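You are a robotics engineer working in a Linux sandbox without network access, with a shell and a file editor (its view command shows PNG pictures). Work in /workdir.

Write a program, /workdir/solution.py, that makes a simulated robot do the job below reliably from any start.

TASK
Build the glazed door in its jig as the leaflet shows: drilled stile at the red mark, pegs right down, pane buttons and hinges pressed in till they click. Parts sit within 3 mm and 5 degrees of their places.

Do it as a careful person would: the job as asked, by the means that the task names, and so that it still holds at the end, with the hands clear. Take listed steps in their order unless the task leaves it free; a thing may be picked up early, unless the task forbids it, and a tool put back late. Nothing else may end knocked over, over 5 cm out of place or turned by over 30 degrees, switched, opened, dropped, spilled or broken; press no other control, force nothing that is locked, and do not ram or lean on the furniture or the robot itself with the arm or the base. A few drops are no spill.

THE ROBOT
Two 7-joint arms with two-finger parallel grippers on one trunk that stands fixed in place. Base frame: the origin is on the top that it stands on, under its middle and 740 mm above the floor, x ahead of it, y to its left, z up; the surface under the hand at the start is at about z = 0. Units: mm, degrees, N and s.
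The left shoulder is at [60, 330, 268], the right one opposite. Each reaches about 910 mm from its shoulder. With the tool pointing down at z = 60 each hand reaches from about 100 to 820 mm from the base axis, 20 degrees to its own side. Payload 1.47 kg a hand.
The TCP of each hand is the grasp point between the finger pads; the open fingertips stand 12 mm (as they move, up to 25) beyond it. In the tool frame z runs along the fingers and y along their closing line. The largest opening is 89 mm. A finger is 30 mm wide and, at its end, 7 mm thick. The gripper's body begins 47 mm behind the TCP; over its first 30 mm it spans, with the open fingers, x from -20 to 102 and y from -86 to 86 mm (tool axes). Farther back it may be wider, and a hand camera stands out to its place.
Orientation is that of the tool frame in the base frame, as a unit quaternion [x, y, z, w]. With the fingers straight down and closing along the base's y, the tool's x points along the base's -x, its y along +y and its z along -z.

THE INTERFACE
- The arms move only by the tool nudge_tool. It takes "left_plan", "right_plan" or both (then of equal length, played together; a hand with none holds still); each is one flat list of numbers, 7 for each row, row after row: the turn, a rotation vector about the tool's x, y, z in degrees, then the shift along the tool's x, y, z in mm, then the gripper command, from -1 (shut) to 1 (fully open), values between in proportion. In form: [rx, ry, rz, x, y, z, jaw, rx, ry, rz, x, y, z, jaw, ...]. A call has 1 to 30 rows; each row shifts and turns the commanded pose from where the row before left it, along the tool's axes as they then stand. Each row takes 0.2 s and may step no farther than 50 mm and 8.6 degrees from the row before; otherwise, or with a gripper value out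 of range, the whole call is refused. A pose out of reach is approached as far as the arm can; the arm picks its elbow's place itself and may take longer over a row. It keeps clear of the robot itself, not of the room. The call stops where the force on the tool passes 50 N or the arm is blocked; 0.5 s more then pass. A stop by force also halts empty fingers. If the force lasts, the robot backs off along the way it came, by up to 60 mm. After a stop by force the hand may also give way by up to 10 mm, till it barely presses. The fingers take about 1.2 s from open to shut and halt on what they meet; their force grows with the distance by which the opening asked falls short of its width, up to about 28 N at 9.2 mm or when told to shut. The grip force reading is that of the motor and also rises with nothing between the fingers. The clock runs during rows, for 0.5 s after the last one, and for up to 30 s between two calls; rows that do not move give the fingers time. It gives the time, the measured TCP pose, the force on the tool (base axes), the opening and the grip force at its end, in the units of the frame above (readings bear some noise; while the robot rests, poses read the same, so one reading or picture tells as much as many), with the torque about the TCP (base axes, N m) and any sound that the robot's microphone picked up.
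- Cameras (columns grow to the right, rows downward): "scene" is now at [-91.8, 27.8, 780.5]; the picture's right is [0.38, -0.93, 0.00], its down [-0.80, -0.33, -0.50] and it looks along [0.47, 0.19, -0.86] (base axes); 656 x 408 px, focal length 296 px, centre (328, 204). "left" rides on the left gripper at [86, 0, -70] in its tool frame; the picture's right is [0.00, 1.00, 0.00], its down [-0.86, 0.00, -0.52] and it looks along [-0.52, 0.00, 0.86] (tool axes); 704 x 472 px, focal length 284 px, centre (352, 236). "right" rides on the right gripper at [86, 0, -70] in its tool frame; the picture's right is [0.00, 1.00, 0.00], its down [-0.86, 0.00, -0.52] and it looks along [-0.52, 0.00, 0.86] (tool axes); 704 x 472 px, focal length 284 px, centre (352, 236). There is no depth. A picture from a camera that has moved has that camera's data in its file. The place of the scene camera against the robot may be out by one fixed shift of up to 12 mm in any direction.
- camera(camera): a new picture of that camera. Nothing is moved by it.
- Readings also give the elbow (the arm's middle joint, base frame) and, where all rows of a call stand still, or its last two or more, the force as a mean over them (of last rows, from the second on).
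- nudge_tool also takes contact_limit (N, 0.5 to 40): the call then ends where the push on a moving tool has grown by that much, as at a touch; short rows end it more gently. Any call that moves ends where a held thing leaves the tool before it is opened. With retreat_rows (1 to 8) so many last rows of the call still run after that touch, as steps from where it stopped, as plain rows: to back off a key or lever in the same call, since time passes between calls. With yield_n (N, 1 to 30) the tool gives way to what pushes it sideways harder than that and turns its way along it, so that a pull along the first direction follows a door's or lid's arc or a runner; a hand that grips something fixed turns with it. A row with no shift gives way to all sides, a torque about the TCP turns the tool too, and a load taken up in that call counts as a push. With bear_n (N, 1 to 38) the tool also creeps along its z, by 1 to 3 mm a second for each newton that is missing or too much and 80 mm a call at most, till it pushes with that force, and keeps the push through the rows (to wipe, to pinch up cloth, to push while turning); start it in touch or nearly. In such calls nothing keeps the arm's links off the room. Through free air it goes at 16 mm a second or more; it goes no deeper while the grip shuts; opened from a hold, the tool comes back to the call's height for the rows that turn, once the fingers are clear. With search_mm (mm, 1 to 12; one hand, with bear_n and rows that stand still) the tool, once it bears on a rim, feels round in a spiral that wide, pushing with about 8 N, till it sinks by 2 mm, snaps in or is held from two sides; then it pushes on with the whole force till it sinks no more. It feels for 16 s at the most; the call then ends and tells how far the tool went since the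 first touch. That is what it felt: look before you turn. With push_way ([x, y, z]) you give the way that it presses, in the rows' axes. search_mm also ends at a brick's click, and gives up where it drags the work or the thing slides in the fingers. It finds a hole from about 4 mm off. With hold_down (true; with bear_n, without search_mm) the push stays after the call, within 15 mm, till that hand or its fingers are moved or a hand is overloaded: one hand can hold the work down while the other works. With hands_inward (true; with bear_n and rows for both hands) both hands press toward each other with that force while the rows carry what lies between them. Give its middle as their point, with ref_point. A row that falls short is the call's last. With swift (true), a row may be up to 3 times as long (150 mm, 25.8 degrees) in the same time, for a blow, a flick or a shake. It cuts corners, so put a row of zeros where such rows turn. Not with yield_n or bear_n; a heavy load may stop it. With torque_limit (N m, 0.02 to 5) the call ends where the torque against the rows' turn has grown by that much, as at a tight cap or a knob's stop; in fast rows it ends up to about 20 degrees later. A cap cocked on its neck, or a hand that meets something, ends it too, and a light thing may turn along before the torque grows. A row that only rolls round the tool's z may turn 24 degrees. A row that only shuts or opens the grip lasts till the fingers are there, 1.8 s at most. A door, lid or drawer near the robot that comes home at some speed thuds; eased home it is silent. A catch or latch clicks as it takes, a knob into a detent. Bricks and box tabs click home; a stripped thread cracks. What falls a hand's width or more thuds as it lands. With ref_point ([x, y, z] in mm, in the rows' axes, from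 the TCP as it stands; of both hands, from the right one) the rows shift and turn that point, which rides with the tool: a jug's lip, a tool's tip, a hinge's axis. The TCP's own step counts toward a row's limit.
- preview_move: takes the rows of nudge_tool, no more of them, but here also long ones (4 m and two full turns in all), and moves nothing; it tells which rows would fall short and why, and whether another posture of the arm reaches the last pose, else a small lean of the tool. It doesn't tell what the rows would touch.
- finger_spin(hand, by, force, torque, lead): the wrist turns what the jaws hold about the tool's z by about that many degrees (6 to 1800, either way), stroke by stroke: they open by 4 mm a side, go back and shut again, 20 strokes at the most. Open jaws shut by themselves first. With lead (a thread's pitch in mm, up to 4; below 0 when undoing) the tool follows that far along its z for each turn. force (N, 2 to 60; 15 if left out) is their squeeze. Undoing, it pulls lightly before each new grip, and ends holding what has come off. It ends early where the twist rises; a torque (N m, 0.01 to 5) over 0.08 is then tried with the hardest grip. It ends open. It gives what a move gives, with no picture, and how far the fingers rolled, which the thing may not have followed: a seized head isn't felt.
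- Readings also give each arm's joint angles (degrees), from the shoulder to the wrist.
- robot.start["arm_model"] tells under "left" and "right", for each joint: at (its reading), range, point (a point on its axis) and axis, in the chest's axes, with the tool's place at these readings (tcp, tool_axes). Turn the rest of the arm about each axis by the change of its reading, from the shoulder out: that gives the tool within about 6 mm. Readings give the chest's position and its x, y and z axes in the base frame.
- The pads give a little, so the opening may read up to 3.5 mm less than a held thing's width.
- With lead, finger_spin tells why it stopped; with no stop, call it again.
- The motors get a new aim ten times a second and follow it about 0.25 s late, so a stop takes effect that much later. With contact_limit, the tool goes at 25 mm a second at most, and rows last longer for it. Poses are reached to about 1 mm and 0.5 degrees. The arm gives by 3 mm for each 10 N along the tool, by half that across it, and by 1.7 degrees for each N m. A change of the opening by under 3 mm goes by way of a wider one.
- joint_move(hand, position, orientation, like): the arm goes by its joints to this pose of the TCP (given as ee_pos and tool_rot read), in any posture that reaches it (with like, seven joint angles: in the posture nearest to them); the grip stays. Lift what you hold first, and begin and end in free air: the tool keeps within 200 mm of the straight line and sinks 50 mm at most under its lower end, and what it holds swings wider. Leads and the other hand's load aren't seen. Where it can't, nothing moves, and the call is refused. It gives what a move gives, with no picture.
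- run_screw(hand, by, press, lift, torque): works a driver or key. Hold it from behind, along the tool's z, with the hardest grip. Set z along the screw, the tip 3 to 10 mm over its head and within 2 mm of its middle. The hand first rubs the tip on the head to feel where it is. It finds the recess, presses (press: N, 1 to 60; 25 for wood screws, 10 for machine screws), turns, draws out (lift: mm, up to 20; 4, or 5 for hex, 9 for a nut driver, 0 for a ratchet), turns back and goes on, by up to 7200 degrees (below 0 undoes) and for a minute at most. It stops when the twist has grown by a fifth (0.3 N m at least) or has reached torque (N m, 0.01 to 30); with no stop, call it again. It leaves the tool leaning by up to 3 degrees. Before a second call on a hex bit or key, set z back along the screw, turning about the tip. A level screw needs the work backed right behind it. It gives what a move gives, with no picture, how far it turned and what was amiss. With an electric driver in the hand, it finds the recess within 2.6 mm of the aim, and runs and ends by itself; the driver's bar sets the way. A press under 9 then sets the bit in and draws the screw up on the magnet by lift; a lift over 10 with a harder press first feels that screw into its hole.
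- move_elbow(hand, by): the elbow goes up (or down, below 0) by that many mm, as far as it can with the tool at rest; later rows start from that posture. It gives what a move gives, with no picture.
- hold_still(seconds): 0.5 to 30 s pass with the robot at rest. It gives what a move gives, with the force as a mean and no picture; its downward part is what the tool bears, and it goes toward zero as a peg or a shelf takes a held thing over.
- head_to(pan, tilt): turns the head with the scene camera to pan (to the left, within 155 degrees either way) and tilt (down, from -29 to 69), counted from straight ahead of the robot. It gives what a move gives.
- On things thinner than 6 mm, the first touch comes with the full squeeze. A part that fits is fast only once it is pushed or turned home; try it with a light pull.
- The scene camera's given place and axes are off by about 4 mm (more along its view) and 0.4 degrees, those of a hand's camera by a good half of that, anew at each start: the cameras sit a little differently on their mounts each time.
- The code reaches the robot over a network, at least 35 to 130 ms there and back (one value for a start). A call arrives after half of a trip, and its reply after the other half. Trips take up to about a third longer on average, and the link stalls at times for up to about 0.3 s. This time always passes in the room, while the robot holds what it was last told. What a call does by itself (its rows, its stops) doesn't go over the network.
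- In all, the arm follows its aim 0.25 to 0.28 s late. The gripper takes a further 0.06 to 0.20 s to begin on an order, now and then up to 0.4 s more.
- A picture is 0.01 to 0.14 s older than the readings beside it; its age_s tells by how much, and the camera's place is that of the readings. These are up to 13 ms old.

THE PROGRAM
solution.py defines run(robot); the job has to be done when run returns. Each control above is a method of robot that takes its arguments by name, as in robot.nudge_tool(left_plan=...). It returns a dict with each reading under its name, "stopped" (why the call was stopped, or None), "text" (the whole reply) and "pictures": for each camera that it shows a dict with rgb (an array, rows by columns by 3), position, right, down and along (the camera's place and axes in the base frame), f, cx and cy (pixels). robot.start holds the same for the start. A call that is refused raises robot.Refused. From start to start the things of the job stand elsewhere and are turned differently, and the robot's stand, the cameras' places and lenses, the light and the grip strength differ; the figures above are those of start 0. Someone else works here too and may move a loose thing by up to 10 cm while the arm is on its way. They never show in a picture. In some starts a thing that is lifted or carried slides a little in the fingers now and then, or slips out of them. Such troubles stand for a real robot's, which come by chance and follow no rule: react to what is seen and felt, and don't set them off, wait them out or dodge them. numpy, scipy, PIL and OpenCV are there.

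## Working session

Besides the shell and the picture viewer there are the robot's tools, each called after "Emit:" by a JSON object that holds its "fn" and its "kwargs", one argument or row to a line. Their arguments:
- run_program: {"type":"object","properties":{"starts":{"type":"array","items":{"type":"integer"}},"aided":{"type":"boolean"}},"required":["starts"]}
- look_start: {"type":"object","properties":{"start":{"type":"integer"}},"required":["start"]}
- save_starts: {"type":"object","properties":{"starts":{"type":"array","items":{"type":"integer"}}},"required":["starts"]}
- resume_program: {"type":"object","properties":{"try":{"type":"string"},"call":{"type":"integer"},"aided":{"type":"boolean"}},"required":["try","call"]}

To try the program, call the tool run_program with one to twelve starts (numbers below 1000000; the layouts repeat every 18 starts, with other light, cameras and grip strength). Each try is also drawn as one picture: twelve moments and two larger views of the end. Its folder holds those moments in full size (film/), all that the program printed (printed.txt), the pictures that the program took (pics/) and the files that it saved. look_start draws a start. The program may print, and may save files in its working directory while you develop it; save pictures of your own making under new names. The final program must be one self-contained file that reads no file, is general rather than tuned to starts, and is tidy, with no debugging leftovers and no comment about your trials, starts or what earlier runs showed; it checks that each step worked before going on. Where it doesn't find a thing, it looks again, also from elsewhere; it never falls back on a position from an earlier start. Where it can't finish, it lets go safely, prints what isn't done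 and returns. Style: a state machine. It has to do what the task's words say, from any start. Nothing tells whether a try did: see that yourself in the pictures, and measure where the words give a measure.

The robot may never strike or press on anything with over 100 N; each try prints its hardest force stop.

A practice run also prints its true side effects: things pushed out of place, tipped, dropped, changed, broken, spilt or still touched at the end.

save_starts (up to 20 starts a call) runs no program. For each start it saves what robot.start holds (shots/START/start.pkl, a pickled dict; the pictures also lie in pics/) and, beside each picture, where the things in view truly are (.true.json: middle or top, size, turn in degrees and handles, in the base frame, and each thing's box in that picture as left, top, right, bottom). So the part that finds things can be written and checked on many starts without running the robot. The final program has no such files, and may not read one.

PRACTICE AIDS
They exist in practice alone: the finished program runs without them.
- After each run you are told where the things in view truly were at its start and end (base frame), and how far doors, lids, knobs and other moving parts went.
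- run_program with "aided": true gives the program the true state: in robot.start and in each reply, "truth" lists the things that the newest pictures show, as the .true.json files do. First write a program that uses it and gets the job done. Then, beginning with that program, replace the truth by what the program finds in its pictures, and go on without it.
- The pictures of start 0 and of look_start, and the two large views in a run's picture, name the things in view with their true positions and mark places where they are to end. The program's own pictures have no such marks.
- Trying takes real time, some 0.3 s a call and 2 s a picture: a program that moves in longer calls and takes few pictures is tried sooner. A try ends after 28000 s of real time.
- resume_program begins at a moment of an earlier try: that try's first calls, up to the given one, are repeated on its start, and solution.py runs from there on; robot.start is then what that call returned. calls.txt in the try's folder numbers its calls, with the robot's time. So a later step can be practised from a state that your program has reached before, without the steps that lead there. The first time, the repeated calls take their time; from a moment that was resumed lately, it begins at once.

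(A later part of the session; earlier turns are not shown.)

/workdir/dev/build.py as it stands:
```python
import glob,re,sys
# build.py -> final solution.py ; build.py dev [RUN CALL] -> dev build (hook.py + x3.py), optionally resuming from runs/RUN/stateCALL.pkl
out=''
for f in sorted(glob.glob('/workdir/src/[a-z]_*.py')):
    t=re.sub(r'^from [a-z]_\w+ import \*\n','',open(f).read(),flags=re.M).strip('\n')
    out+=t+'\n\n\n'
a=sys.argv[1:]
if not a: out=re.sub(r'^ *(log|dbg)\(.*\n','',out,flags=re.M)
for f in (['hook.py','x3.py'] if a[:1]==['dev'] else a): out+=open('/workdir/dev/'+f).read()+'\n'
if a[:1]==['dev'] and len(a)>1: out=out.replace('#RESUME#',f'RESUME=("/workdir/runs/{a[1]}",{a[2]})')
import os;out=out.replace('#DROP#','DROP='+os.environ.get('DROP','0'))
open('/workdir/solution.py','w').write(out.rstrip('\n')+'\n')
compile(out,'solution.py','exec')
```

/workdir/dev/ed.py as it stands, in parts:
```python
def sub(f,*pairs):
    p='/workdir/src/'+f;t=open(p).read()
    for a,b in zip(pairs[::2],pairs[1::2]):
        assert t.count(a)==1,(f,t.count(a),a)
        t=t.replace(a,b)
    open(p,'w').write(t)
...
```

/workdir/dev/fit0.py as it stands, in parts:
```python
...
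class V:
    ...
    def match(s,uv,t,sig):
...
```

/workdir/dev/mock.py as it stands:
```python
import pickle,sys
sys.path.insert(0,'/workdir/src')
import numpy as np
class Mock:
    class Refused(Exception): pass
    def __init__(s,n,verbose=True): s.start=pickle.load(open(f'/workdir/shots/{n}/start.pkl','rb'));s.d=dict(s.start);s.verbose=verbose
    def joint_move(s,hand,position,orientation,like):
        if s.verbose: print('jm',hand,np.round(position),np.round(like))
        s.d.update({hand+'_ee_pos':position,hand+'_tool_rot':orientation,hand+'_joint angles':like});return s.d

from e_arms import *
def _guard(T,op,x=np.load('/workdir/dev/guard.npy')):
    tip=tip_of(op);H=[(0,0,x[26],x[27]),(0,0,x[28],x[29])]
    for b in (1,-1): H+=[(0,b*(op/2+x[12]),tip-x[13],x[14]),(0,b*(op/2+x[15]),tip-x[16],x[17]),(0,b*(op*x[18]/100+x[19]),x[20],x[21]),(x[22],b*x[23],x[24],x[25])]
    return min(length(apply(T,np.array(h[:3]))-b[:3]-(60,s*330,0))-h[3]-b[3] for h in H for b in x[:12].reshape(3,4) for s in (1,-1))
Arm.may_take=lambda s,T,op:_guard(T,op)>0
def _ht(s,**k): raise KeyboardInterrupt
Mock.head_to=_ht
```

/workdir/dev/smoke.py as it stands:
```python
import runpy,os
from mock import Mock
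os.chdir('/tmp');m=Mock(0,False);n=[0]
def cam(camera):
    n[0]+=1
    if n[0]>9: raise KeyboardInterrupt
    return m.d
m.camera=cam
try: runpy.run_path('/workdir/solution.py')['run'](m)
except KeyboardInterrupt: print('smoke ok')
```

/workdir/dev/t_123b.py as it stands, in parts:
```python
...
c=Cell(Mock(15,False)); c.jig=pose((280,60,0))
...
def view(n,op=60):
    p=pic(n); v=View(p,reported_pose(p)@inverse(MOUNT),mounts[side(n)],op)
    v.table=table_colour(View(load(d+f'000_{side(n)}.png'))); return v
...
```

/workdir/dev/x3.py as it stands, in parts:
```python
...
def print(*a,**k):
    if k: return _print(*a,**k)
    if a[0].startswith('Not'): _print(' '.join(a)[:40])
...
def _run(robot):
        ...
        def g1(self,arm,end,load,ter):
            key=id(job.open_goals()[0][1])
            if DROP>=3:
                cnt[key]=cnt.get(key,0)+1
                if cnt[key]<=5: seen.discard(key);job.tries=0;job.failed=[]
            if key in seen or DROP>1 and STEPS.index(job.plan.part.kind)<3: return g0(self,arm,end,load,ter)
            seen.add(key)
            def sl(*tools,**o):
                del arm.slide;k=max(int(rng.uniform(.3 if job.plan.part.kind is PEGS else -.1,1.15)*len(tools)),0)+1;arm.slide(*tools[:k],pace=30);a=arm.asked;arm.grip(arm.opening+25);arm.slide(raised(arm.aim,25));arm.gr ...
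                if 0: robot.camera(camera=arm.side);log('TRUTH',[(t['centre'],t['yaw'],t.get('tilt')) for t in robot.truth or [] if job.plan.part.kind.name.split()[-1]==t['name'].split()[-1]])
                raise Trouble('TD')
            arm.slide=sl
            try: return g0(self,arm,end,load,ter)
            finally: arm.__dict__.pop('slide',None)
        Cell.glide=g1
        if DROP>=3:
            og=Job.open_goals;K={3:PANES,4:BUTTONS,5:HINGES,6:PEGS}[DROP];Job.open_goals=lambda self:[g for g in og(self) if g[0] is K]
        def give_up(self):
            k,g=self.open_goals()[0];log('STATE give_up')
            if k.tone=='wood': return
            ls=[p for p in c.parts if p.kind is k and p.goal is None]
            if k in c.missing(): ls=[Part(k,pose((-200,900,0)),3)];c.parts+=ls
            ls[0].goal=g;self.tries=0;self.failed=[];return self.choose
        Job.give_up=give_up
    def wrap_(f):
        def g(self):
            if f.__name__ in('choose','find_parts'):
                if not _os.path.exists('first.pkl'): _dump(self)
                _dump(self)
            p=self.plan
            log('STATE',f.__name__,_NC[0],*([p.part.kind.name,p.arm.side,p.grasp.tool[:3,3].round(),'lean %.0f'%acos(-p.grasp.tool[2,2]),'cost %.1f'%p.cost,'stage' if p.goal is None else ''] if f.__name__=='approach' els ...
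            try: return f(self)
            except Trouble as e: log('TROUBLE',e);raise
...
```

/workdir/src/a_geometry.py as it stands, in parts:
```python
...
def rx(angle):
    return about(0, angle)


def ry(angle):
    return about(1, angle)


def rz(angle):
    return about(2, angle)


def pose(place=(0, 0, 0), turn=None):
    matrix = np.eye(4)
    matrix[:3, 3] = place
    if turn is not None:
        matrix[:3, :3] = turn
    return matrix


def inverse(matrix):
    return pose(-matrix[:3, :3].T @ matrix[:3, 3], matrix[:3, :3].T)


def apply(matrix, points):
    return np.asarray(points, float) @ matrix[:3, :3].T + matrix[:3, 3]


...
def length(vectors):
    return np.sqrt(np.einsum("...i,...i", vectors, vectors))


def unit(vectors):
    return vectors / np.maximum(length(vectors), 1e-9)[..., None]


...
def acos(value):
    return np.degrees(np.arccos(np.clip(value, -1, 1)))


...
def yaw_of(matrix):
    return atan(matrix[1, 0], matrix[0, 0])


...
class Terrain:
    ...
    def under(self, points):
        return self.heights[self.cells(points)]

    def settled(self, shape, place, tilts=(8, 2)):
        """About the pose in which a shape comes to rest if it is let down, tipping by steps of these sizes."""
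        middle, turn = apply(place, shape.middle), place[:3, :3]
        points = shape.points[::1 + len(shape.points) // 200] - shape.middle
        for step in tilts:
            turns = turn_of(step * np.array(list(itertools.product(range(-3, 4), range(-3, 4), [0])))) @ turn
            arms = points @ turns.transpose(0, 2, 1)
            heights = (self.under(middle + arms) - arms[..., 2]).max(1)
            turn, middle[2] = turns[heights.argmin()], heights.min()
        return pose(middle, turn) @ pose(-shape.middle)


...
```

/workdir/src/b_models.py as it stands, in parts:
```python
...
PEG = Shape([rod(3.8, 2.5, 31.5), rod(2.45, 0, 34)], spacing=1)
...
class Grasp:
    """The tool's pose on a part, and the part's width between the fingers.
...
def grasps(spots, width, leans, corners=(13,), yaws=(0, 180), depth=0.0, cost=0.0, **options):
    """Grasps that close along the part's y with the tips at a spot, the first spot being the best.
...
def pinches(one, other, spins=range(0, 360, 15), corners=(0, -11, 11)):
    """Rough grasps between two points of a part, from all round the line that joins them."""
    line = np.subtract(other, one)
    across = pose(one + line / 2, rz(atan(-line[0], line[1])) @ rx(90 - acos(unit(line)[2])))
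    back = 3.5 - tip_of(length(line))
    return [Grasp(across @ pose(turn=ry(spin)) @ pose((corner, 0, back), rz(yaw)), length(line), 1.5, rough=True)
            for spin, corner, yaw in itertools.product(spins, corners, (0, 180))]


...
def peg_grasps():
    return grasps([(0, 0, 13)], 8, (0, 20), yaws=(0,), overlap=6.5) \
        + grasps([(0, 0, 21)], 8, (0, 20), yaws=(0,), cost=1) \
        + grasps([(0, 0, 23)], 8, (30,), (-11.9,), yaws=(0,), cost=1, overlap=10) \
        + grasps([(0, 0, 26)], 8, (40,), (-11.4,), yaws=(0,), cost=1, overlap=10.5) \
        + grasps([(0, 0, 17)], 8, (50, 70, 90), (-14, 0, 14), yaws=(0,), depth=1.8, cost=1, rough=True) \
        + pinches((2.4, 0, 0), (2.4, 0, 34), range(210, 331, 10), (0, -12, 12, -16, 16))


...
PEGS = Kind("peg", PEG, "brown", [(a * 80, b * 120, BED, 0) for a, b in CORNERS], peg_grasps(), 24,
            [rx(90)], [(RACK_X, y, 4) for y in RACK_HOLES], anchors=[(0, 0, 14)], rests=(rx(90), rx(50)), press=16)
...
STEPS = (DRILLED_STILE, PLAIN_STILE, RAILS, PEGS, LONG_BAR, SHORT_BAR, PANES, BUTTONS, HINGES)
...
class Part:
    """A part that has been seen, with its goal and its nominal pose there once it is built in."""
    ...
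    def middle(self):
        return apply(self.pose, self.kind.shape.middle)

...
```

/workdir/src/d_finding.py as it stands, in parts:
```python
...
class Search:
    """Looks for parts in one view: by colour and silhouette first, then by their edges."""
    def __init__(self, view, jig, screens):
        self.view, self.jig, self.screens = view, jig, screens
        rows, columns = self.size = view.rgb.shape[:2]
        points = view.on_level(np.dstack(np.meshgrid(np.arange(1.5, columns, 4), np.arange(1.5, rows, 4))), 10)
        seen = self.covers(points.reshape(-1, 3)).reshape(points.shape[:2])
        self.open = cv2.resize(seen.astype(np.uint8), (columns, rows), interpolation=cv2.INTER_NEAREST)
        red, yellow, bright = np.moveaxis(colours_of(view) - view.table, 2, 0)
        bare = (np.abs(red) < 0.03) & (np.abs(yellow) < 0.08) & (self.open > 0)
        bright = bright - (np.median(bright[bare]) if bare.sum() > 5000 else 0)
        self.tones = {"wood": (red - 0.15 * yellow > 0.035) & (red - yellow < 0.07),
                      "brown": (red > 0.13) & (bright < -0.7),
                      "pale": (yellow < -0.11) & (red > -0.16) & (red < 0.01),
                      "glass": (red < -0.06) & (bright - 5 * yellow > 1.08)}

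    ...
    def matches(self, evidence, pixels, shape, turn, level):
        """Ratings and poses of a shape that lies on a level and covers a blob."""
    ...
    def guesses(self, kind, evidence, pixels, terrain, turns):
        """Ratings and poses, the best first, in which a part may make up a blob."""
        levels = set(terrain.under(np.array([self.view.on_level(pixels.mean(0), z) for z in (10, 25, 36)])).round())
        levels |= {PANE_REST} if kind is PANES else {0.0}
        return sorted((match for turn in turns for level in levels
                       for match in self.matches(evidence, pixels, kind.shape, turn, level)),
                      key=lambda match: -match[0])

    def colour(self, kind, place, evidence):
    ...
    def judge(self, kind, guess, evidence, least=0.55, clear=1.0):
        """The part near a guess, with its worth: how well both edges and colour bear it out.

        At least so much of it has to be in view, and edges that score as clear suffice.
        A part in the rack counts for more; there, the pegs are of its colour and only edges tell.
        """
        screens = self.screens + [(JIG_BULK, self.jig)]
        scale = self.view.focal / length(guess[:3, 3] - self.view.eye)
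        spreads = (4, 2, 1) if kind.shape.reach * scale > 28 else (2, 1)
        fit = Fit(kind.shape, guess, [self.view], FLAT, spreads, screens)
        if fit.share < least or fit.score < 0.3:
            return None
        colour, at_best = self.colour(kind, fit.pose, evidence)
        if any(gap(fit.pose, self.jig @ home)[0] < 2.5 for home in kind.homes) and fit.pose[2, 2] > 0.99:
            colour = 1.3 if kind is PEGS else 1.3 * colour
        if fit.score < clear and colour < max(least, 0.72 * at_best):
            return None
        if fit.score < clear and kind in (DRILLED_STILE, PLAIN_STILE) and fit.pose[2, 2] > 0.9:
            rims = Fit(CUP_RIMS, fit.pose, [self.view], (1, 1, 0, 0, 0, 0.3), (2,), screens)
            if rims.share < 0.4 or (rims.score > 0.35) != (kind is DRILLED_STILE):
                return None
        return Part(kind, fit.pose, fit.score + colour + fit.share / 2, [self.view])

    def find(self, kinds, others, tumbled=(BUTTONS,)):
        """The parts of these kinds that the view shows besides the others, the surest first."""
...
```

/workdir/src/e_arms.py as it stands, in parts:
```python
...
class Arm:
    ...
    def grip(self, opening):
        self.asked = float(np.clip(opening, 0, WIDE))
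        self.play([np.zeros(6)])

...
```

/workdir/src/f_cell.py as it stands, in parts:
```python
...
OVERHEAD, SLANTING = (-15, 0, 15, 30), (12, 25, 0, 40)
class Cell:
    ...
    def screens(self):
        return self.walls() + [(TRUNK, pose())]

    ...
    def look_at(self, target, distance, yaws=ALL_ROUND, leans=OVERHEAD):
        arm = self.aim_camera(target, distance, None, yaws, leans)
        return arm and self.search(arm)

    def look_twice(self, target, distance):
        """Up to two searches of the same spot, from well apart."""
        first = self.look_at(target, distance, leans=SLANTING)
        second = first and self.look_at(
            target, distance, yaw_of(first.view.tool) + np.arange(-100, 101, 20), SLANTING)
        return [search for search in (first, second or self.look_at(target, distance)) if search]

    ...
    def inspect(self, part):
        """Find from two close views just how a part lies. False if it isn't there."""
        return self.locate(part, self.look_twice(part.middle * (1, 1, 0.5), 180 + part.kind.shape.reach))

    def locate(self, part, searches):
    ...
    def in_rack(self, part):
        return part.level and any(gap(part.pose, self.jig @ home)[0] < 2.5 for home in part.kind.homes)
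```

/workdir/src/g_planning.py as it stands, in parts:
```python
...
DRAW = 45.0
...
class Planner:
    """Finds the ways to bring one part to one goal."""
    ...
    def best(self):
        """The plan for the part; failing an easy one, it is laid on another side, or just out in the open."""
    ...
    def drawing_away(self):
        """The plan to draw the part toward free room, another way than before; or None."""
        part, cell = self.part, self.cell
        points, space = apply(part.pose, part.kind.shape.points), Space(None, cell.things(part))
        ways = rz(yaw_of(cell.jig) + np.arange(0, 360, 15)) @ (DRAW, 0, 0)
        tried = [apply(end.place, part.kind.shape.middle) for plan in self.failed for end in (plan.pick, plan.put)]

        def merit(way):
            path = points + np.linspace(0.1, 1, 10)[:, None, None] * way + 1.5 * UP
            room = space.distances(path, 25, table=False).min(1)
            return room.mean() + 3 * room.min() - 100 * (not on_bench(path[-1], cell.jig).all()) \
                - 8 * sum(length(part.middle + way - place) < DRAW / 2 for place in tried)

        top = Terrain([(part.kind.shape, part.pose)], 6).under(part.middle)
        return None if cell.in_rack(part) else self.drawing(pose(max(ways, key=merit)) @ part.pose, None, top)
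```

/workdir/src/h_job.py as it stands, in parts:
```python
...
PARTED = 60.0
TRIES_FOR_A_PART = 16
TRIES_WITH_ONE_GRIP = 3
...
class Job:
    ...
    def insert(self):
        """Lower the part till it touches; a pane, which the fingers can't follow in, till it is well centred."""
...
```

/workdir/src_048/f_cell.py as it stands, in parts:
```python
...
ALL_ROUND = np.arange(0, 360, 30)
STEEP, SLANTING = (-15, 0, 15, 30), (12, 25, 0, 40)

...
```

```bash
cd /workdir && cp src_048/*.py src/ && python3 - <<'E'
import sys;sys.path.insert(0,'dev')
from ed import sub
sub('d_finding.py','(red > 0.13) & (bright < -0.7)','(red - 0.5 * yellow > 0.12) & (bright < -0.4)',
'''        A part in the rack counts for more; there, the pegs are of its colour and only edges tell.
''','''        A part in the rack counts for more. There, the pegs are of its colour and only edges tell,
        but not from straight above, where an empty hole looks the same.
''',
'''            colour = 1.3 if kind is PEGS else 1.3 * colour
''','''            colour = 1.3 * (acos(unit(self.view.eye - guess[:3, 3])[2]) > 12 if kind is PEGS else colour)
''',
'''                       for match in self.matches(evidence, pixels, kind.shape, turn, level)),
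''','''                       for match in self.matches(evidence, pixels, kind.shape, turn, level)
                       if not terrain.buries(apply(match[1], kind.core))),
''')
sub('a_geometry.py','''    def settled(self''','''    def buries(self, points):
        return (self.under(points) > points[:, 2]).all()

    def settled(self''')
sub('b_models.py','''    """Rough grasps between two points of a part, from all round the line that joins them."""
''','''    """Rough grasps between two points of a part, from all round the line that joins them.

    The nearer the line comes to the edge of the pads, the less sure is the grip.
    """
''',
'''    return [Grasp(across @ pose(turn=ry(spin)) @ pose((corner, 0, back), rz(yaw)), length(line), 1.5, rough=True)
''','''    return [Grasp(across @ pose(turn=ry(spin)) @ pose((corner, 0, back), rz(yaw)), length(line),
                  1.5 + max(abs(corner) - 11, 0) ** 2 / 5, rough=True)
''',
'grasps([(0, 0, 17)], 8, (50, 70, 90)','grasps([(0, 0, 17), (0, 0, 26)], 8, (50, 70, 90)',
'(0, -12, 12, -16, 16))','(0, -10, 10, -12.5, 12.5, -15, 15))')
sub('g_planning.py','''        """The plan to draw the part toward free room, another way than before; or None."""
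''','''        """The plan to draw the part toward free room, another way than before; or None.

        A round part goes lengthwise, or it would roll out from under the fingers.
        """
''',
'''                - 8 * sum(length(part.middle + way - place) < DRAW / 2 for place in tried)
''','''                - 8 * sum(length(part.middle + way - place) < DRAW / 2 for place in tried) \\
                + part.kind.round * abs(way @ part.pose[:3, 2])
''')
sub('f_cell.py','''    def look_twice(self, target, distance):''','''    def look_twice(self, target, distance, leans=SLANTING):''',
'''        first = self.look_at(target, distance, leans=SLANTING)
        second = first and self.look_at(
            target, distance, yaw_of(first.view.tool) + np.arange(-100, 101, 20), SLANTING)
''','''        first = self.look_at(target, distance, leans=leans)
        second = first and self.look_at(target, distance, yaw_of(first.view.tool) + np.arange(-100, 101, 20), leans)
''',
'''        """Find from two close views just how a part lies. False if it isn't there."""
        return self.locate(part, self.look_twice(part.middle * (1, 1, 0.5), 180 + part.kind.shape.reach))
''','''        """Find from two close views, or else two steeper ones, just how a part lies. False if it isn't there."""
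        return any(self.locate(part, self.look_twice(part.middle * (1, 1, 0.5), 180 + part.kind.shape.reach, leans))
                   for leans in (SLANTING, STEEPER))
''',
'STEEP, SLANTING = (-15, 0, 15, 30), (12, 25, 0, 40)','STEEP, STEEPER, SLANTING = (-15, 0, 15, 30), (-3, -15, 12, 30), (12, 25, 0, 40)')
sub('h_job.py','TRIES_FOR_A_PART = 16','TRIES_FOR_A_PART = 28')
t=open('dev/x3.py').read()
t=t.replace("if cnt[key]<=5:","if cnt[key]<=(5 if RESUME else 2):")
t=t.replace("if key in seen or DROP>1 and","if key in seen or DROP>=3 and job.plan.part.kind is not K or DROP>1 and")
t=t.replace("rng.uniform(.3 if job.plan.part.kind is PEGS else -.1,1.15)","rng.uniform(-.05,1.1)")
t=t.replace("if g[0] is K]","if g[0] is K or not RESUME and STEPS.index(g[0])<STEPS.index(K)]")
open('dev/x3.py','w').write(t)
E
sed -i 's/\bSTEEP\b/OVERHEAD/g; s/\bSTEEPER\b/STEEP/g' src/*.py; awk 'length>120' src/*.py | grep -v "log("
cd dev; cat > t_123e.py <<'E'
from t_123b import *
import time
builtins.log=lambda *a:None
for a,b in ((378,380),(509,511),(540,544),(557,559),(588,592),(630,632)):
    peg=Part(PEGS,pose((400,232,4) if a<630 else (255,-15,30),rx(90))@pose(-PEG.middle)); c.parts.append(peg)
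    ok=c.locate(peg,[Search(view(n),c.jig,c.screens()) for n in (a,b)]);t=time.time()
    p=Planner(c,peg,PEGS.goals[3],[]).best();t=time.time()-t;dr=Planner(c,peg,PEGS.goals[3],[]).drawing_away()
    print(a,ok,peg.middle,p and (p.grasp.width,apply(inverse(p.grasp.tool),PEG.middle),round(p.cost,1)),round(t),dr and (dr.put.place-peg.pose)[:2,3])
    c.parts.pop()
for n in [n for n in ns if 630<=n<=673]:
    s=Search(view(n,30),c.jig,c.screens());f=s.find([PEGS],c.parts,STEPS)
    if f: print(n,[(p.middle.round().tolist(),round(float(p.worth),2),c.in_rack(p)) for p in f])
E
OMP_NUM_THREADS=1 timeout 570 python3 t_123e.py 2>&1 | cut -c1-150 | tail -n +3
```

```text
378 True [404.2  238.41   7.97] (np.float64(34.0), array([10.  ,  0.  , 23.32]), np.float64(8.7)) 63 [-43.47  11.65]
509 True [397.19 233.16   3.32] (np.float64(34.0), array([11.2 ,  0.  , 22.99]), np.float64(9.0)) 83 [-31.82  31.82]
540 True [394.82 228.11   4.52] (np.float64(34.0), array([10.  ,  0.  , 23.32]), np.float64(9.0)) 82 [-31.82  31.82]
557 True [392.52 227.93   4.43] (np.float64(34.0), array([10.  ,  0.  , 23.32]), np.float64(8.9)) 73 [-31.82  31.82]
588 True [399.06 231.37  10.1 ] (np.float64(34.0), array([11.2 ,  0.  , 22.99]), np.float64(8.8)) 61 [-38.97  22.5 ]
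630 True [252.22 -21.64  16.8 ] (8, array([-5.61,  0.  , 31.67]), np.float64(7.9)) 100 [38.97 22.5 ]
632 [([252.0, -21.0, 16.0], 1.74, np.False_)]
634 [([252.0, -21.0, 16.0], 1.68, np.False_)]
```

```bash
cd /workdir/dev; cat > t_123f.py <<'E'
from t_123b import *
import time,cProfile,pstats
builtins.log=lambda *a:None
pr=cProfile.Profile()
for m,yaw in (((395,228,3.8),70),((349,269,3.8),134),((252,-22,15.8),-60)):
    peg=Part(PEGS,pose(m,rz(yaw)@rx(90))@pose(-PEG.middle)); c.parts.append(peg);t=time.time()
    if len(sys.argv)>1: pr.enable()
    p=Planner(c,peg,PEGS.goals[3],[]).best();t=time.time()-t;pr.disable()
    print(peg.middle,p and (p.grasp.width,apply(inverse(p.grasp.tool),PEG.middle),round(p.cost,1),p.goal is None,acos(p.put.place[2,2])),round(t))
    c.parts.pop()
    if len(sys.argv)>1: pstats.Stats(pr).sort_stats('cumtime').print_stats(16);break
E
OMP_NUM_THREADS=1 timeout 570 python3 t_123f.py 1 2>&1 | cut -c1-130 | tail -n +3 | grep -v '^$'; sed -n '/^class Space/,/def rooms/p' ../src/e_arms.py
```

```text
[395.  228.    3.8] (np.float64(34.0), array([10.  ,  0.  , 23.32]), np.float64(9.0), True, np.float64(90.0)) 60
         41477110 function calls (41444745 primitive calls) in 59.856 seconds
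   Ordered by: cumulative time
   List reduced from 177 to 16 due to restriction <16>
   ncalls  tottime  percall  cumtime  percall filename:lineno(function)
        1    0.000    0.000   59.852   59.852 /workdir/src/g_planning.py:146(best)
      273    0.208    0.001   59.541    0.218 /workdir/src/g_planning.py:97(between)
    39093    0.273    0.000   59.276    0.002 /workdir/src/g_planning.py:90(stance)
     3857    0.342    0.000   58.992    0.015 /workdir/src/g_planning.py:42(stance)
       17    0.001    0.000   53.080    3.122 /workdir/src/g_planning.py:136(onward)
38623/6258    0.024    0.000   52.528    0.008 {built-in method builtins.next}
      224    0.000    0.000   50.465    0.225 /workdir/src/g_planning.py:142(<genexpr>)
    88415    5.292    0.000   29.917    0.000 /workdir/src/e_arms.py:239(distances)
    23360    0.530    0.000   27.868    0.001 /workdir/src/e_arms.py:254(posture)
    56924    0.052    0.000   21.103    0.000 /workdir/src/g_planning.py:50(<genexpr>)
   111252    0.062    0.000   21.060    0.000 /workdir/src/g_planning.py:49(<genexpr>)
    72741    1.433    0.000   20.998    0.000 /workdir/src/g_planning.py:36(finger_room)
    15673    0.086    0.000   15.200    0.001 /workdir/src/e_arms.py:250(arm_room)
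   252002    0.737    0.000   14.263    0.000 /workdir/src/a_geometry.py:191(distance)
  1489759    7.926    0.000   11.674    0.000 /workdir/src/a_geometry.py:122(distance)
    23360    3.064    0.000   11.185    0.000 /workdir/src/e_arms.py:43(solutions)
class Space:
    """The free room for one arm among things (shape, pose)."""

    def __init__(self, arm, things):
        self.arm = arm
        self.things = [(shape, inverse(place)) for shape, place in things]

    def around(self, point, radius):
        """The same room with only the things near a point."""
        return Space(self.arm, [(shape, inverse(into)) for shape, into in self.things
                                if shape.distance(apply(into, [point]))[0] < radius])

    def distances(self, points, limit=130.0, table=True):
        """How far each point is from the nearest thing or the table, up to the limit."""
        flat = points.reshape(-1, 3)
        least = np.minimum(flat[:, 2], limit) if table else np.full(len(flat), float(limit))
        for shape, into in self.things:
            local = apply(into, flat)
            near = np.flatnonzero(length(local - shape.middle) < shape.reach + limit)
            if len(near):
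                least[near] = np.minimum(least[near], shape.distance(local[near]))
        return least.reshape(points.shape[:-1])

    def arm_room(self, joints, opening):
        middles, radii = self.arm.balls(joints, opening)
        return (self.distances(middles[:, 1:]) - radii[1:]).min(1)

    def posture(self, tool, opening, near=None, pull=1 / 400):
        """The easiest clear joint angles for a tool pose and their cost, or None."""
        joints = self.arm.solutions(tool)
        if not len(joints) or length(tool[:3, 3] - self.arm.shoulder) < 155 \
                or any(np.less(gap(tool, refused), (12, 10)).all() for refused in self.arm.refused):
            return None
        away = np.abs(joints - (self.arm.joints if near is None else near))
        costs = self.arm.strain(joints) + away.max(1) * pull
        order = np.argsort(costs)[:24]
        room = self.arm_room(joints[order], opening)
        costs = np.where(room > 3, costs[order] + 0.5 * np.exp(-np.maximum(room, 0) / 10), np.inf)
        return (joints[order[costs.argmin()]], costs.min()) if costs.min() < np.inf else None

    def rooms(self, joints, load):
```

```bash
cd /workdir && DROP=6 python3 dev/build.py dev && OMP_NUM_THREADS=1 python3 dev/smoke.py 2>&1 | tail -3
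```

```text
smoke ok
```

Emit:
{"fn": "run_program", "kwargs": {
  "starts": [0,1,4,7,10,13,14,15]
}}

```text
start 0: the program ran to its end; ended at 649 s after 788 calls; force stops 0; side effects: none; picture: runs/050_start0/film.png
truly, at the start (base frame, mm): drilled hinge stile middle [296.0, 327.0, 9.0], turned -177.0 degrees; plain stile middle [363.0, 404.0, 9.0], turned 0.0 degrees; door rail middle [133.0, 468.0, 9.0], turned -180.0 degrees; door rail middle [222.0, 564.0, 9.0], turned 7.0 degrees; long glazing bar middle [505.0, -135.0, 9.0], turned -178.0 degrees; short glazing bar middle [593.0, -226.0, 9.0], turned 7.0 degrees; corner peg middle [490.0, 257.0, 21.0], turned -90.0 degrees; frosted pane middle [244.0, -144.0, 16.0], turned -94.0 degrees; corner peg middle [490.0, 215.0, 21.0], turned -90.0 degrees; frosted pane middle [241.0, -271.0, 16.0], turned -90.0 degrees; corner peg middle [490.0, 173.0, 21.0], turned -90.0 degrees; frosted pane middle [323.0, -132.0, 16.0], turned -92.0 degrees; corner peg middle [490.0, 131.0, 21.0], turned -90.0 degrees; frosted pane middle [317.0, -264.0, 16.0], turned -87.0 degrees; pane button middle [490.0, 89.0, 17.0], turned -90.0 degrees; pane button middle [467.0, 48.0, 10.0], turned 4.0 degrees
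truly, at the end (base frame, mm): drilled hinge stile middle [407.0, 110.0, 21.0], turned -90.0 degrees; plain stile middle [253.0, 110.0, 21.0], turned 90.0 degrees; door rail middle [330.0, 227.0, 21.0], turned 0.0 degrees; door rail middle [330.0, -7.0, 21.0], turned -180.0 degrees; long glazing bar middle [505.0, -135.0, 9.0], turned -178.0 degrees; short glazing bar middle [593.0, -226.0, 9.0], turned 7.0 degrees; corner peg middle [250.0, 230.0, 29.0], turned -148.0 degrees; frosted pane middle [244.0, -144.0, 16.0], turned -94.0 degrees; frosted pane middle [241.0, -271.0, 16.0], turned -90.0 degrees; corner peg middle [250.0, -10.0, 29.0], turned -101.0 degrees; frosted pane middle [323.0, -132.0, 16.0], turned -92.0 degrees; frosted pane middle [317.0, -264.0, 16.0], turned -87.0 degrees; pane button middle [490.0, 89.0, 17.0], turned -90.0 degrees; pane button middle [467.0, 48.0, 10.0], turned 4.0 degrees; pane button middle [467.0, 3.0, 10.0], turned -109.0 degrees; pane button middle [490.0, -37.0, 17.0], turned -90.0 degrees

start 1: the program ran to its end; ended at 665 s after 607 calls; force stops 0; side effects: none; picture: runs/050_start1/film.png
truly, at the start (base frame, mm): drilled hinge stile middle [272.0, 266.0, 9.0], turned 0.0 degrees; plain stile middle [293.0, 344.0, 9.0], turned -1.0 degrees; door rail middle [158.0, 442.0, 9.0], turned -9.0 degrees; door rail middle [433.0, 632.0, 9.0], turned -174.0 degrees; long glazing bar middle [347.0, -231.0, 9.0], turned -84.0 degrees; short glazing bar middle [471.0, -236.0, 9.0], turned 34.0 degrees; corner peg middle [440.0, 207.0, 21.0], turned -90.0 degrees; frosted pane middle [191.0, -189.0, 16.0], turned -90.0 degrees; corner peg middle [440.0, 165.0, 21.0], turned -90.0 degrees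; frosted pane middle [189.0, -320.0, 16.0], turned -87.0 degrees; corner peg middle [440.0, 123.0, 21.0], turned -90.0 degrees; frosted pane middle [275.0, -193.0, 16.0], turned -87.0 degrees; corner peg middle [440.0, 81.0, 21.0], turned -90.0 degrees; frosted pane middle [264.0, -326.0, 16.0], turned -89.0 degrees; pane button middle [440.0, 39.0, 17.0], turned -90.0 degrees; pane button middle [440.0, -3.0, 17.0], turned -90.0 degrees
truly, at the end (base frame, mm): drilled hinge stile middle [357.0, 60.0, 21.0], turned -90.0 degrees; plain stile middle [203.0, 61.0, 21.0], turned 90.0 degrees; door rail middle [280.0, 177.0, 21.0], turned 0.0 degrees; door rail middle [280.0, -56.0, 21.0], turned 180.0 degrees; long glazing bar middle [347.0, -231.0, 9.0], turned -84.0 degrees; short glazing bar middle [471.0, -236.0, 9.0], turned 34.0 degrees; frosted pane middle [191.0, -189.0, 16.0], turned -90.0 degrees; corner peg middle [200.0, -59.0, 29.0], turned -15.0 degrees; frosted pane middle [189.0, -320.0, 16.0], turned -87.0 degrees; corner peg middle [200.0, 180.0, 29.0], turned -13.0 degrees; frosted pane middle [275.0, -193.0, 16.0], turned -87.0 degrees; corner peg middle [360.0, -60.0, 29.0], turned -125.0 degrees; frosted pane middle [264.0, -326.0, 16.0], turned -89.0 degrees; pane button middle [440.0, 39.0, 17.0], turned -90.0 degrees; pane button middle [440.0, -3.0, 17.0], turned -90.0 degrees; pane button middle [440.0, -45.0, 17.0], turned -90.0 degrees

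start 4: the program ran to its end; ended at 660 s after 381 calls; force stops 0; side effects: none; picture: runs/050_start4/film.png
truly, at the start (base frame, mm): drilled hinge stile middle [330.0, -131.0, 9.0], turned -132.0 degrees; plain stile middle [289.0, -70.0, 9.0], turned 45.0 degrees; door rail middle [198.0, -58.0, 9.0], turned 45.0 degrees; door rail middle [124.0, -36.0, 9.0], turned 46.0 degrees; long glazing bar middle [782.0, -654.0, 9.0], turned -131.0 degrees; short glazing bar middle [831.0, -402.0, 9.0], turned -47.0 degrees; corner peg middle [483.0, -73.0, 21.0], turned -45.0 degrees; frosted pane middle [583.0, -531.0, 16.0], turned -46.0 degrees; corner peg middle [513.0, -103.0, 21.0], turned -45.0 degrees; frosted pane middle [685.0, -606.0, 16.0], turned -42.0 degrees; corner peg middle [542.0, -132.0, 21.0], turned -45.0 degrees; frosted pane middle [649.0, -467.0, 16.0], turned -45.0 degrees; corner peg middle [572.0, -162.0, 21.0], turned -45.0 degrees; frosted pane middle [742.0, -560.0, 16.0], turned -45.0 degrees; pane button middle [602.0, -192.0, 17.0], turned -45.0 degrees; pane button middle [631.0, -221.0, 17.0], turned -45.0 degrees
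truly, at the end (base frame, mm): drilled hinge stile middle [528.0, -235.0, 21.0], turned -45.0 degrees; plain stile middle [419.0, -345.0, 21.0], turned 135.0 degrees; door rail middle [392.0, -207.0, 21.0], turned 45.0 degrees; door rail middle [557.0, -373.0, 21.0], turned -135.0 degrees; long glazing bar middle [782.0, -654.0, 9.0], turned -131.0 degrees; short glazing bar middle [831.0, -402.0, 9.0], turned -47.0 degrees; corner peg middle [333.0, -262.0, 29.0], turned -31.0 degrees; frosted pane middle [583.0, -531.0, 16.0], turned -46.0 degrees; corner peg middle [446.0, -149.0, 29.0], turned -35.0 degrees; frosted pane middle [685.0, -606.0, 16.0], turned -42.0 degrees; frosted pane middle [649.0, -467.0, 16.0], turned -45.0 degrees; frosted pane middle [742.0, -560.0, 16.0], turned -45.0 degrees; pane button middle [602.0, -192.0, 17.0], turned -45.0 degrees; pane button middle [631.0, -221.0, 17.0], turned -45.0 degrees; cup hinge middle [453.0, 70.0, 31.0], turned -105.0 degrees; cup hinge middle [110.0, 124.0, 31.0], turned 122.0 degrees

start 7: the program ran to its end; ended at 848 s after 405 calls; force stops 0; side effects: none; picture: runs/050_start7/film.png
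truly, at the start (base frame, mm): drilled hinge stile middle [378.0, -159.0, 9.0], turned 45.0 degrees; plain stile middle [318.0, -97.0, 9.0], turned 47.0 degrees; door rail middle [100.0, -91.0, 9.0], turned -149.0 degrees; door rail middle [243.0, -444.0, 9.0], turned 143.0 degrees; long glazing bar middle [784.0, -482.0, 9.0], turned -56.0 degrees; short glazing bar middle [908.0, -353.0, 9.0], turned -178.0 degrees; corner peg middle [518.0, -108.0, 21.0], turned -45.0 degrees; frosted pane middle [623.0, -570.0, 16.0], turned -41.0 degrees; corner peg middle [548.0, -138.0, 21.0], turned -45.0 degrees; frosted pane middle [715.0, -659.0, 16.0], turned -44.0 degrees; corner peg middle [578.0, -168.0, 21.0], turned -45.0 degrees; frosted pane middle [679.0, -514.0, 16.0], turned -53.0 degrees; corner peg middle [607.0, -197.0, 21.0], turned -45.0 degrees; frosted pane middle [782.0, -602.0, 16.0], turned -51.0 degrees; pane button middle [621.0, -247.0, 10.0], turned -110.0 degrees; pane button middle [667.0, -257.0, 17.0], turned -45.0 degrees
truly, at the end (base frame, mm): drilled hinge stile middle [564.0, -271.0, 21.0], turned -45.0 degrees; plain stile middle [455.0, -380.0, 21.0], turned 135.0 degrees; door rail middle [593.0, -408.0, 21.0], turned -135.0 degrees; door rail middle [427.0, -243.0, 21.0], turned 45.0 degrees; long glazing bar middle [784.0, -482.0, 9.0], turned -56.0 degrees; short glazing bar middle [908.0, -353.0, 9.0], turned -178.0 degrees; corner peg middle [481.0, -184.0, 29.0], turned -25.0 degrees; frosted pane middle [623.0, -570.0, 16.0], turned -41.0 degrees; corner peg middle [368.0, -297.0, 29.0], turned -122.0 degrees; frosted pane middle [715.0, -659.0, 16.0], turned -44.0 degrees; corner peg middle [651.0, -354.0, 29.0],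 turned -49.0 degrees; frosted pane middle [679.0, -514.0, 16.0], turned -53.0 degrees; corner peg middle [595.0, -211.0, 4.0], turned -135.0 degrees; frosted pane middle [782.0, -602.0, 16.0], turned -51.0 degrees; pane button middle [617.0, -244.0, 10.0], turned -128.0 degrees; pane button middle [667.0, -257.0, 17.0], turned -45.0 degrees

start 10: the program ran to its end; ended at 594 s after 396 calls; force stops 0; side effects: none; picture: runs/050_start10/film.png
truly, at the start (base frame, mm): drilled hinge stile middle [318.0, 213.0, 9.0], turned -3.0 degrees; plain stile middle [288.0, 298.0, 9.0], turned 2.0 degrees; door rail middle [319.0, 377.0, 9.0], turned 0.0 degrees; door rail middle [397.0, 541.0, 9.0], turned -108.0 degrees; long glazing bar middle [400.0, -313.0, 9.0], turned -89.0 degrees; short glazing bar middle [532.0, -311.0, 9.0], turned 81.0 degrees; corner peg middle [490.0, 157.0, 21.0], turned -90.0 degrees; frosted pane middle [239.0, -245.0, 16.0], turned -94.0 degrees; corner peg middle [490.0, 115.0, 21.0], turned -90.0 degrees; frosted pane middle [239.0, -362.0, 16.0], turned -87.0 degrees; corner peg middle [490.0, 73.0, 21.0], turned -90.0 degrees; frosted pane middle [327.0, -244.0, 16.0], turned -96.0 degrees; corner peg middle [490.0, 31.0, 21.0], turned -90.0 degrees; frosted pane middle [327.0, -379.0, 16.0], turned -93.0 degrees; pane button middle [465.0, -11.0, 12.0], turned 85.0 degrees; pane button middle [490.0, -53.0, 17.0], turned -90.0 degrees
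truly, at the end (base frame, mm): drilled hinge stile middle [407.0, 11.0, 21.0], turned -90.0 degrees; plain stile middle [253.0, 11.0, 21.0], turned 90.0 degrees; door rail middle [330.0, 128.0, 21.0], turned 0.0 degrees; door rail middle [330.0, -106.0, 21.0], turned -180.0 degrees; long glazing bar middle [400.0, -313.0, 9.0], turned -89.0 degrees; short glazing bar middle [532.0, -311.0, 9.0], turned 81.0 degrees; corner peg middle [250.0, 130.0, 29.0], turned -101.0 degrees; frosted pane middle [239.0, -245.0, 16.0], turned -94.0 degrees; corner peg middle [410.0, 130.0, 29.0], turned -125.0 degrees; frosted pane middle [239.0, -362.0, 16.0], turned -87.0 degrees; corner peg middle [250.0, -109.0, 29.0], turned -34.0 degrees; frosted pane middle [327.0, -244.0, 16.0], turned -96.0 degrees; frosted pane middle [327.0, -379.0, 16.0], turned -93.0 degrees; pane button middle [490.0, -53.0, 17.0], turned -90.0 degrees; pane button middle [490.0, -95.0, 17.0], turned -90.0 degrees; cup hinge middle [545.0, 392.0, 31.0], turned -96.0 degrees

start 13: the program ran to its end; ended at 676 s after 432 calls; force stops 0; side effects: none; picture: runs/050_start13/film.png
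truly, at the start (base frame, mm): drilled hinge stile middle [337.0, 119.0, 9.0], turned -2.0 degrees; plain stile middle [346.0, 196.0, 9.0], turned -3.0 degrees; door rail middle [331.0, 271.0, 9.0], turned -1.0 degrees; door rail middle [253.0, 377.0, 9.0], turned -1.0 degrees; long glazing bar middle [416.0, -388.0, 9.0], turned -90.0 degrees; short glazing bar middle [101.0, -166.0, 9.0], turned -53.0 degrees; corner peg middle [490.0, 57.0, 21.0], turned -90.0 degrees; frosted pane middle [257.0, -338.0, 16.0], turned -93.0 degrees; corner peg middle [490.0, 15.0, 21.0], turned -90.0 degrees; frosted pane middle [237.0, -470.0, 16.0], turned -92.0 degrees; corner peg middle [490.0, -27.0, 21.0], turned -90.0 degrees; frosted pane middle [329.0, -339.0, 16.0], turned -90.0 degrees; corner peg middle [490.0, -69.0, 21.0], turned -90.0 degrees; frosted pane middle [329.0, -475.0, 16.0], turned -85.0 degrees; pane button middle [490.0, -111.0, 17.0], turned -90.0 degrees; pane button middle [490.0, -153.0, 17.0], turned -90.0 degrees
truly, at the end (base frame, mm): drilled hinge stile middle [407.0, -90.0, 21.0], turned -90.0 degrees; plain stile middle [253.0, -90.0, 21.0], turned 90.0 degrees; door rail middle [330.0, 28.0, 21.0], turned 0.0 degrees; door rail middle [330.0, -207.0, 21.0], turned -180.0 degrees; long glazing bar middle [416.0, -388.0, 9.0], turned -90.0 degrees; short glazing bar middle [101.0, -166.0, 9.0], turned -53.0 degrees; corner peg middle [250.0, -210.0, 29.0], turned -101.0 degrees; frosted pane middle [257.0, -338.0, 16.0], turned -93.0 degrees; corner peg middle [410.0, 30.0, 29.0], turned -101.0 degrees; frosted pane middle [237.0, -470.0, 16.0], turned -92.0 degrees; corner peg middle [250.0, 31.0, 29.0], turned -75.0 degrees; frosted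 pane middle [329.0, -339.0, 16.0], turned -90.0 degrees; corner peg middle [410.0, -210.0, 29.0], turned -108.0 degrees; frosted pane middle [329.0, -475.0, 16.0], turned -85.0 degrees; pane button middle [490.0, -111.0, 17.0], turned -90.0 degrees; pane button middle [490.0, -153.0, 17.0], turned -90.0 degrees

start 14: the program ran to its end; ended at 1223 s after 687 calls; force stops 2, the hardest at 55 N; side effects: none; picture: runs/050_start14/film.png
truly, at the start (base frame, mm): drilled hinge stile middle [366.0, -77.0, 9.0], turned -3.0 degrees; plain stile middle [406.0, -6.0, 9.0], turned -1.0 degrees; door rail middle [305.0, 69.0, 9.0], turned -4.0 degrees; door rail middle [236.0, 178.0, 9.0], turned 164.0 degrees; long glazing bar middle [135.0, -632.0, 9.0], turned 92.0 degrees; short glazing bar middle [450.0, -651.0, 9.0], turned -44.0 degrees; corner peg middle [490.0, -143.0, 21.0], turned -90.0 degrees; frosted pane middle [239.0, -539.0, 16.0], turned -93.0 degrees; corner peg middle [490.0, -185.0, 21.0], turned -90.0 degrees; frosted pane middle [241.0, -671.0, 16.0], turned -90.0 degrees; corner peg middle [490.0, -227.0, 21.0], turned -90.0 degrees; frosted pane middle [330.0, -535.0, 16.0], turned -88.0 degrees; corner peg middle [490.0, -269.0, 21.0], turned -90.0 degrees; frosted pane middle [328.0, -668.0, 16.0], turned -94.0 degrees; pane button middle [490.0, -311.0, 17.0], turned -90.0 degrees; pane button middle [490.0, -353.0, 17.0], turned -90.0 degrees
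truly, at the end (base frame, mm): drilled hinge stile middle [408.0, -290.0, 21.0], turned -90.0 degrees; plain stile middle [253.0, -290.0, 21.0], turned 90.0 degrees; door rail middle [330.0, -173.0, 21.0], turned 0.0 degrees; door rail middle [331.0, -407.0, 21.0], turned -180.0 degrees; long glazing bar middle [135.0, -632.0, 9.0], turned 92.0 degrees; short glazing bar middle [450.0, -651.0, 9.0], turned -44.0 degrees; corner peg middle [250.0, -170.0, 29.0], turned -97.0 degrees; frosted pane middle [239.0, -539.0, 16.0], turned -93.0 degrees; corner peg middle [411.0, -169.0, 29.0], turned -120.0 degrees; frosted pane middle [241.0, -671.0, 16.0], turned -90.0 degrees; corner peg middle [410.0, -410.0, 29.0], turned -79.0 degrees; frosted pane middle [330.0, -535.0, 16.0], turned -88.0 degrees; corner peg middle [250.0, -410.0, 29.0], turned -79.0 degrees; frosted pane middle [328.0, -668.0, 16.0], turned -94.0 degrees; pane button middle [490.0, -311.0, 17.0], turned -90.0 degrees; pane button middle [490.0, -353.0, 17.0], turned -90.0 degrees

start 15: the program ran to its end; ended at 1129 s after 779 calls; force stops 0; side effects: none; picture: runs/050_start15/film.png
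truly, at the start (base frame, mm): drilled hinge stile middle [271.0, 264.0, 9.0], turned 3.0 degrees; plain stile middle [265.0, 337.0, 9.0], turned 1.0 degrees; door rail middle [298.0, 415.0, 9.0], turned 5.0 degrees; door rail middle [290.0, 571.0, 9.0], turned -40.0 degrees; long glazing bar middle [360.0, -229.0, 9.0], turned -91.0 degrees; short glazing bar middle [497.0, -224.0, 9.0], turned 136.0 degrees; corner peg middle [440.0, 207.0, 21.0], turned -90.0 degrees; frosted pane middle [198.0, -184.0, 16.0], turned -87.0 degrees; corner peg middle [440.0, 165.0, 21.0], turned -90.0 degrees; frosted pane middle [191.0, -321.0, 16.0], turned -90.0 degrees; corner peg middle [440.0, 123.0, 21.0], turned -90.0 degrees; frosted pane middle [279.0, -189.0, 16.0], turned -90.0 degrees; corner peg middle [440.0, 81.0, 21.0], turned -90.0 degrees; frosted pane middle [269.0, -323.0, 16.0], turned -93.0 degrees; pane button middle [440.0, 39.0, 17.0], turned -90.0 degrees; pane button middle [440.0, -3.0, 17.0], turned -90.0 degrees
truly, at the end (base frame, mm): drilled hinge stile middle [357.0, 60.0, 21.0], turned -90.0 degrees; plain stile middle [203.0, 60.0, 21.0], turned 90.0 degrees; door rail middle [280.0, 177.0, 21.0], turned 0.0 degrees; door rail middle [280.0, -56.0, 21.0], turned 180.0 degrees; long glazing bar middle [360.0, -229.0, 9.0], turned -91.0 degrees; short glazing bar middle [497.0, -224.0, 9.0], turned 136.0 degrees; corner peg middle [200.0, 180.0, 29.0], turned -101.0 degrees; frosted pane middle [198.0, -184.0, 16.0], turned -87.0 degrees; corner peg middle [360.0, 180.0, 29.0], turned -137.0 degrees; frosted pane middle [191.0, -321.0, 16.0], turned -90.0 degrees; corner peg middle [360.0, -60.0, 29.0], turned -163.0 degrees; frosted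 pane middle [279.0, -189.0, 16.0], turned -90.0 degrees; corner peg middle [200.0, -59.0, 29.0], turned -166.0 degrees; frosted pane middle [269.0, -323.0, 16.0], turned -93.0 degrees; pane button middle [440.0, 39.0, 17.0], turned -90.0 degrees; pane button middle [440.0, -3.0, 17.0], turned -90.0 degrees
```

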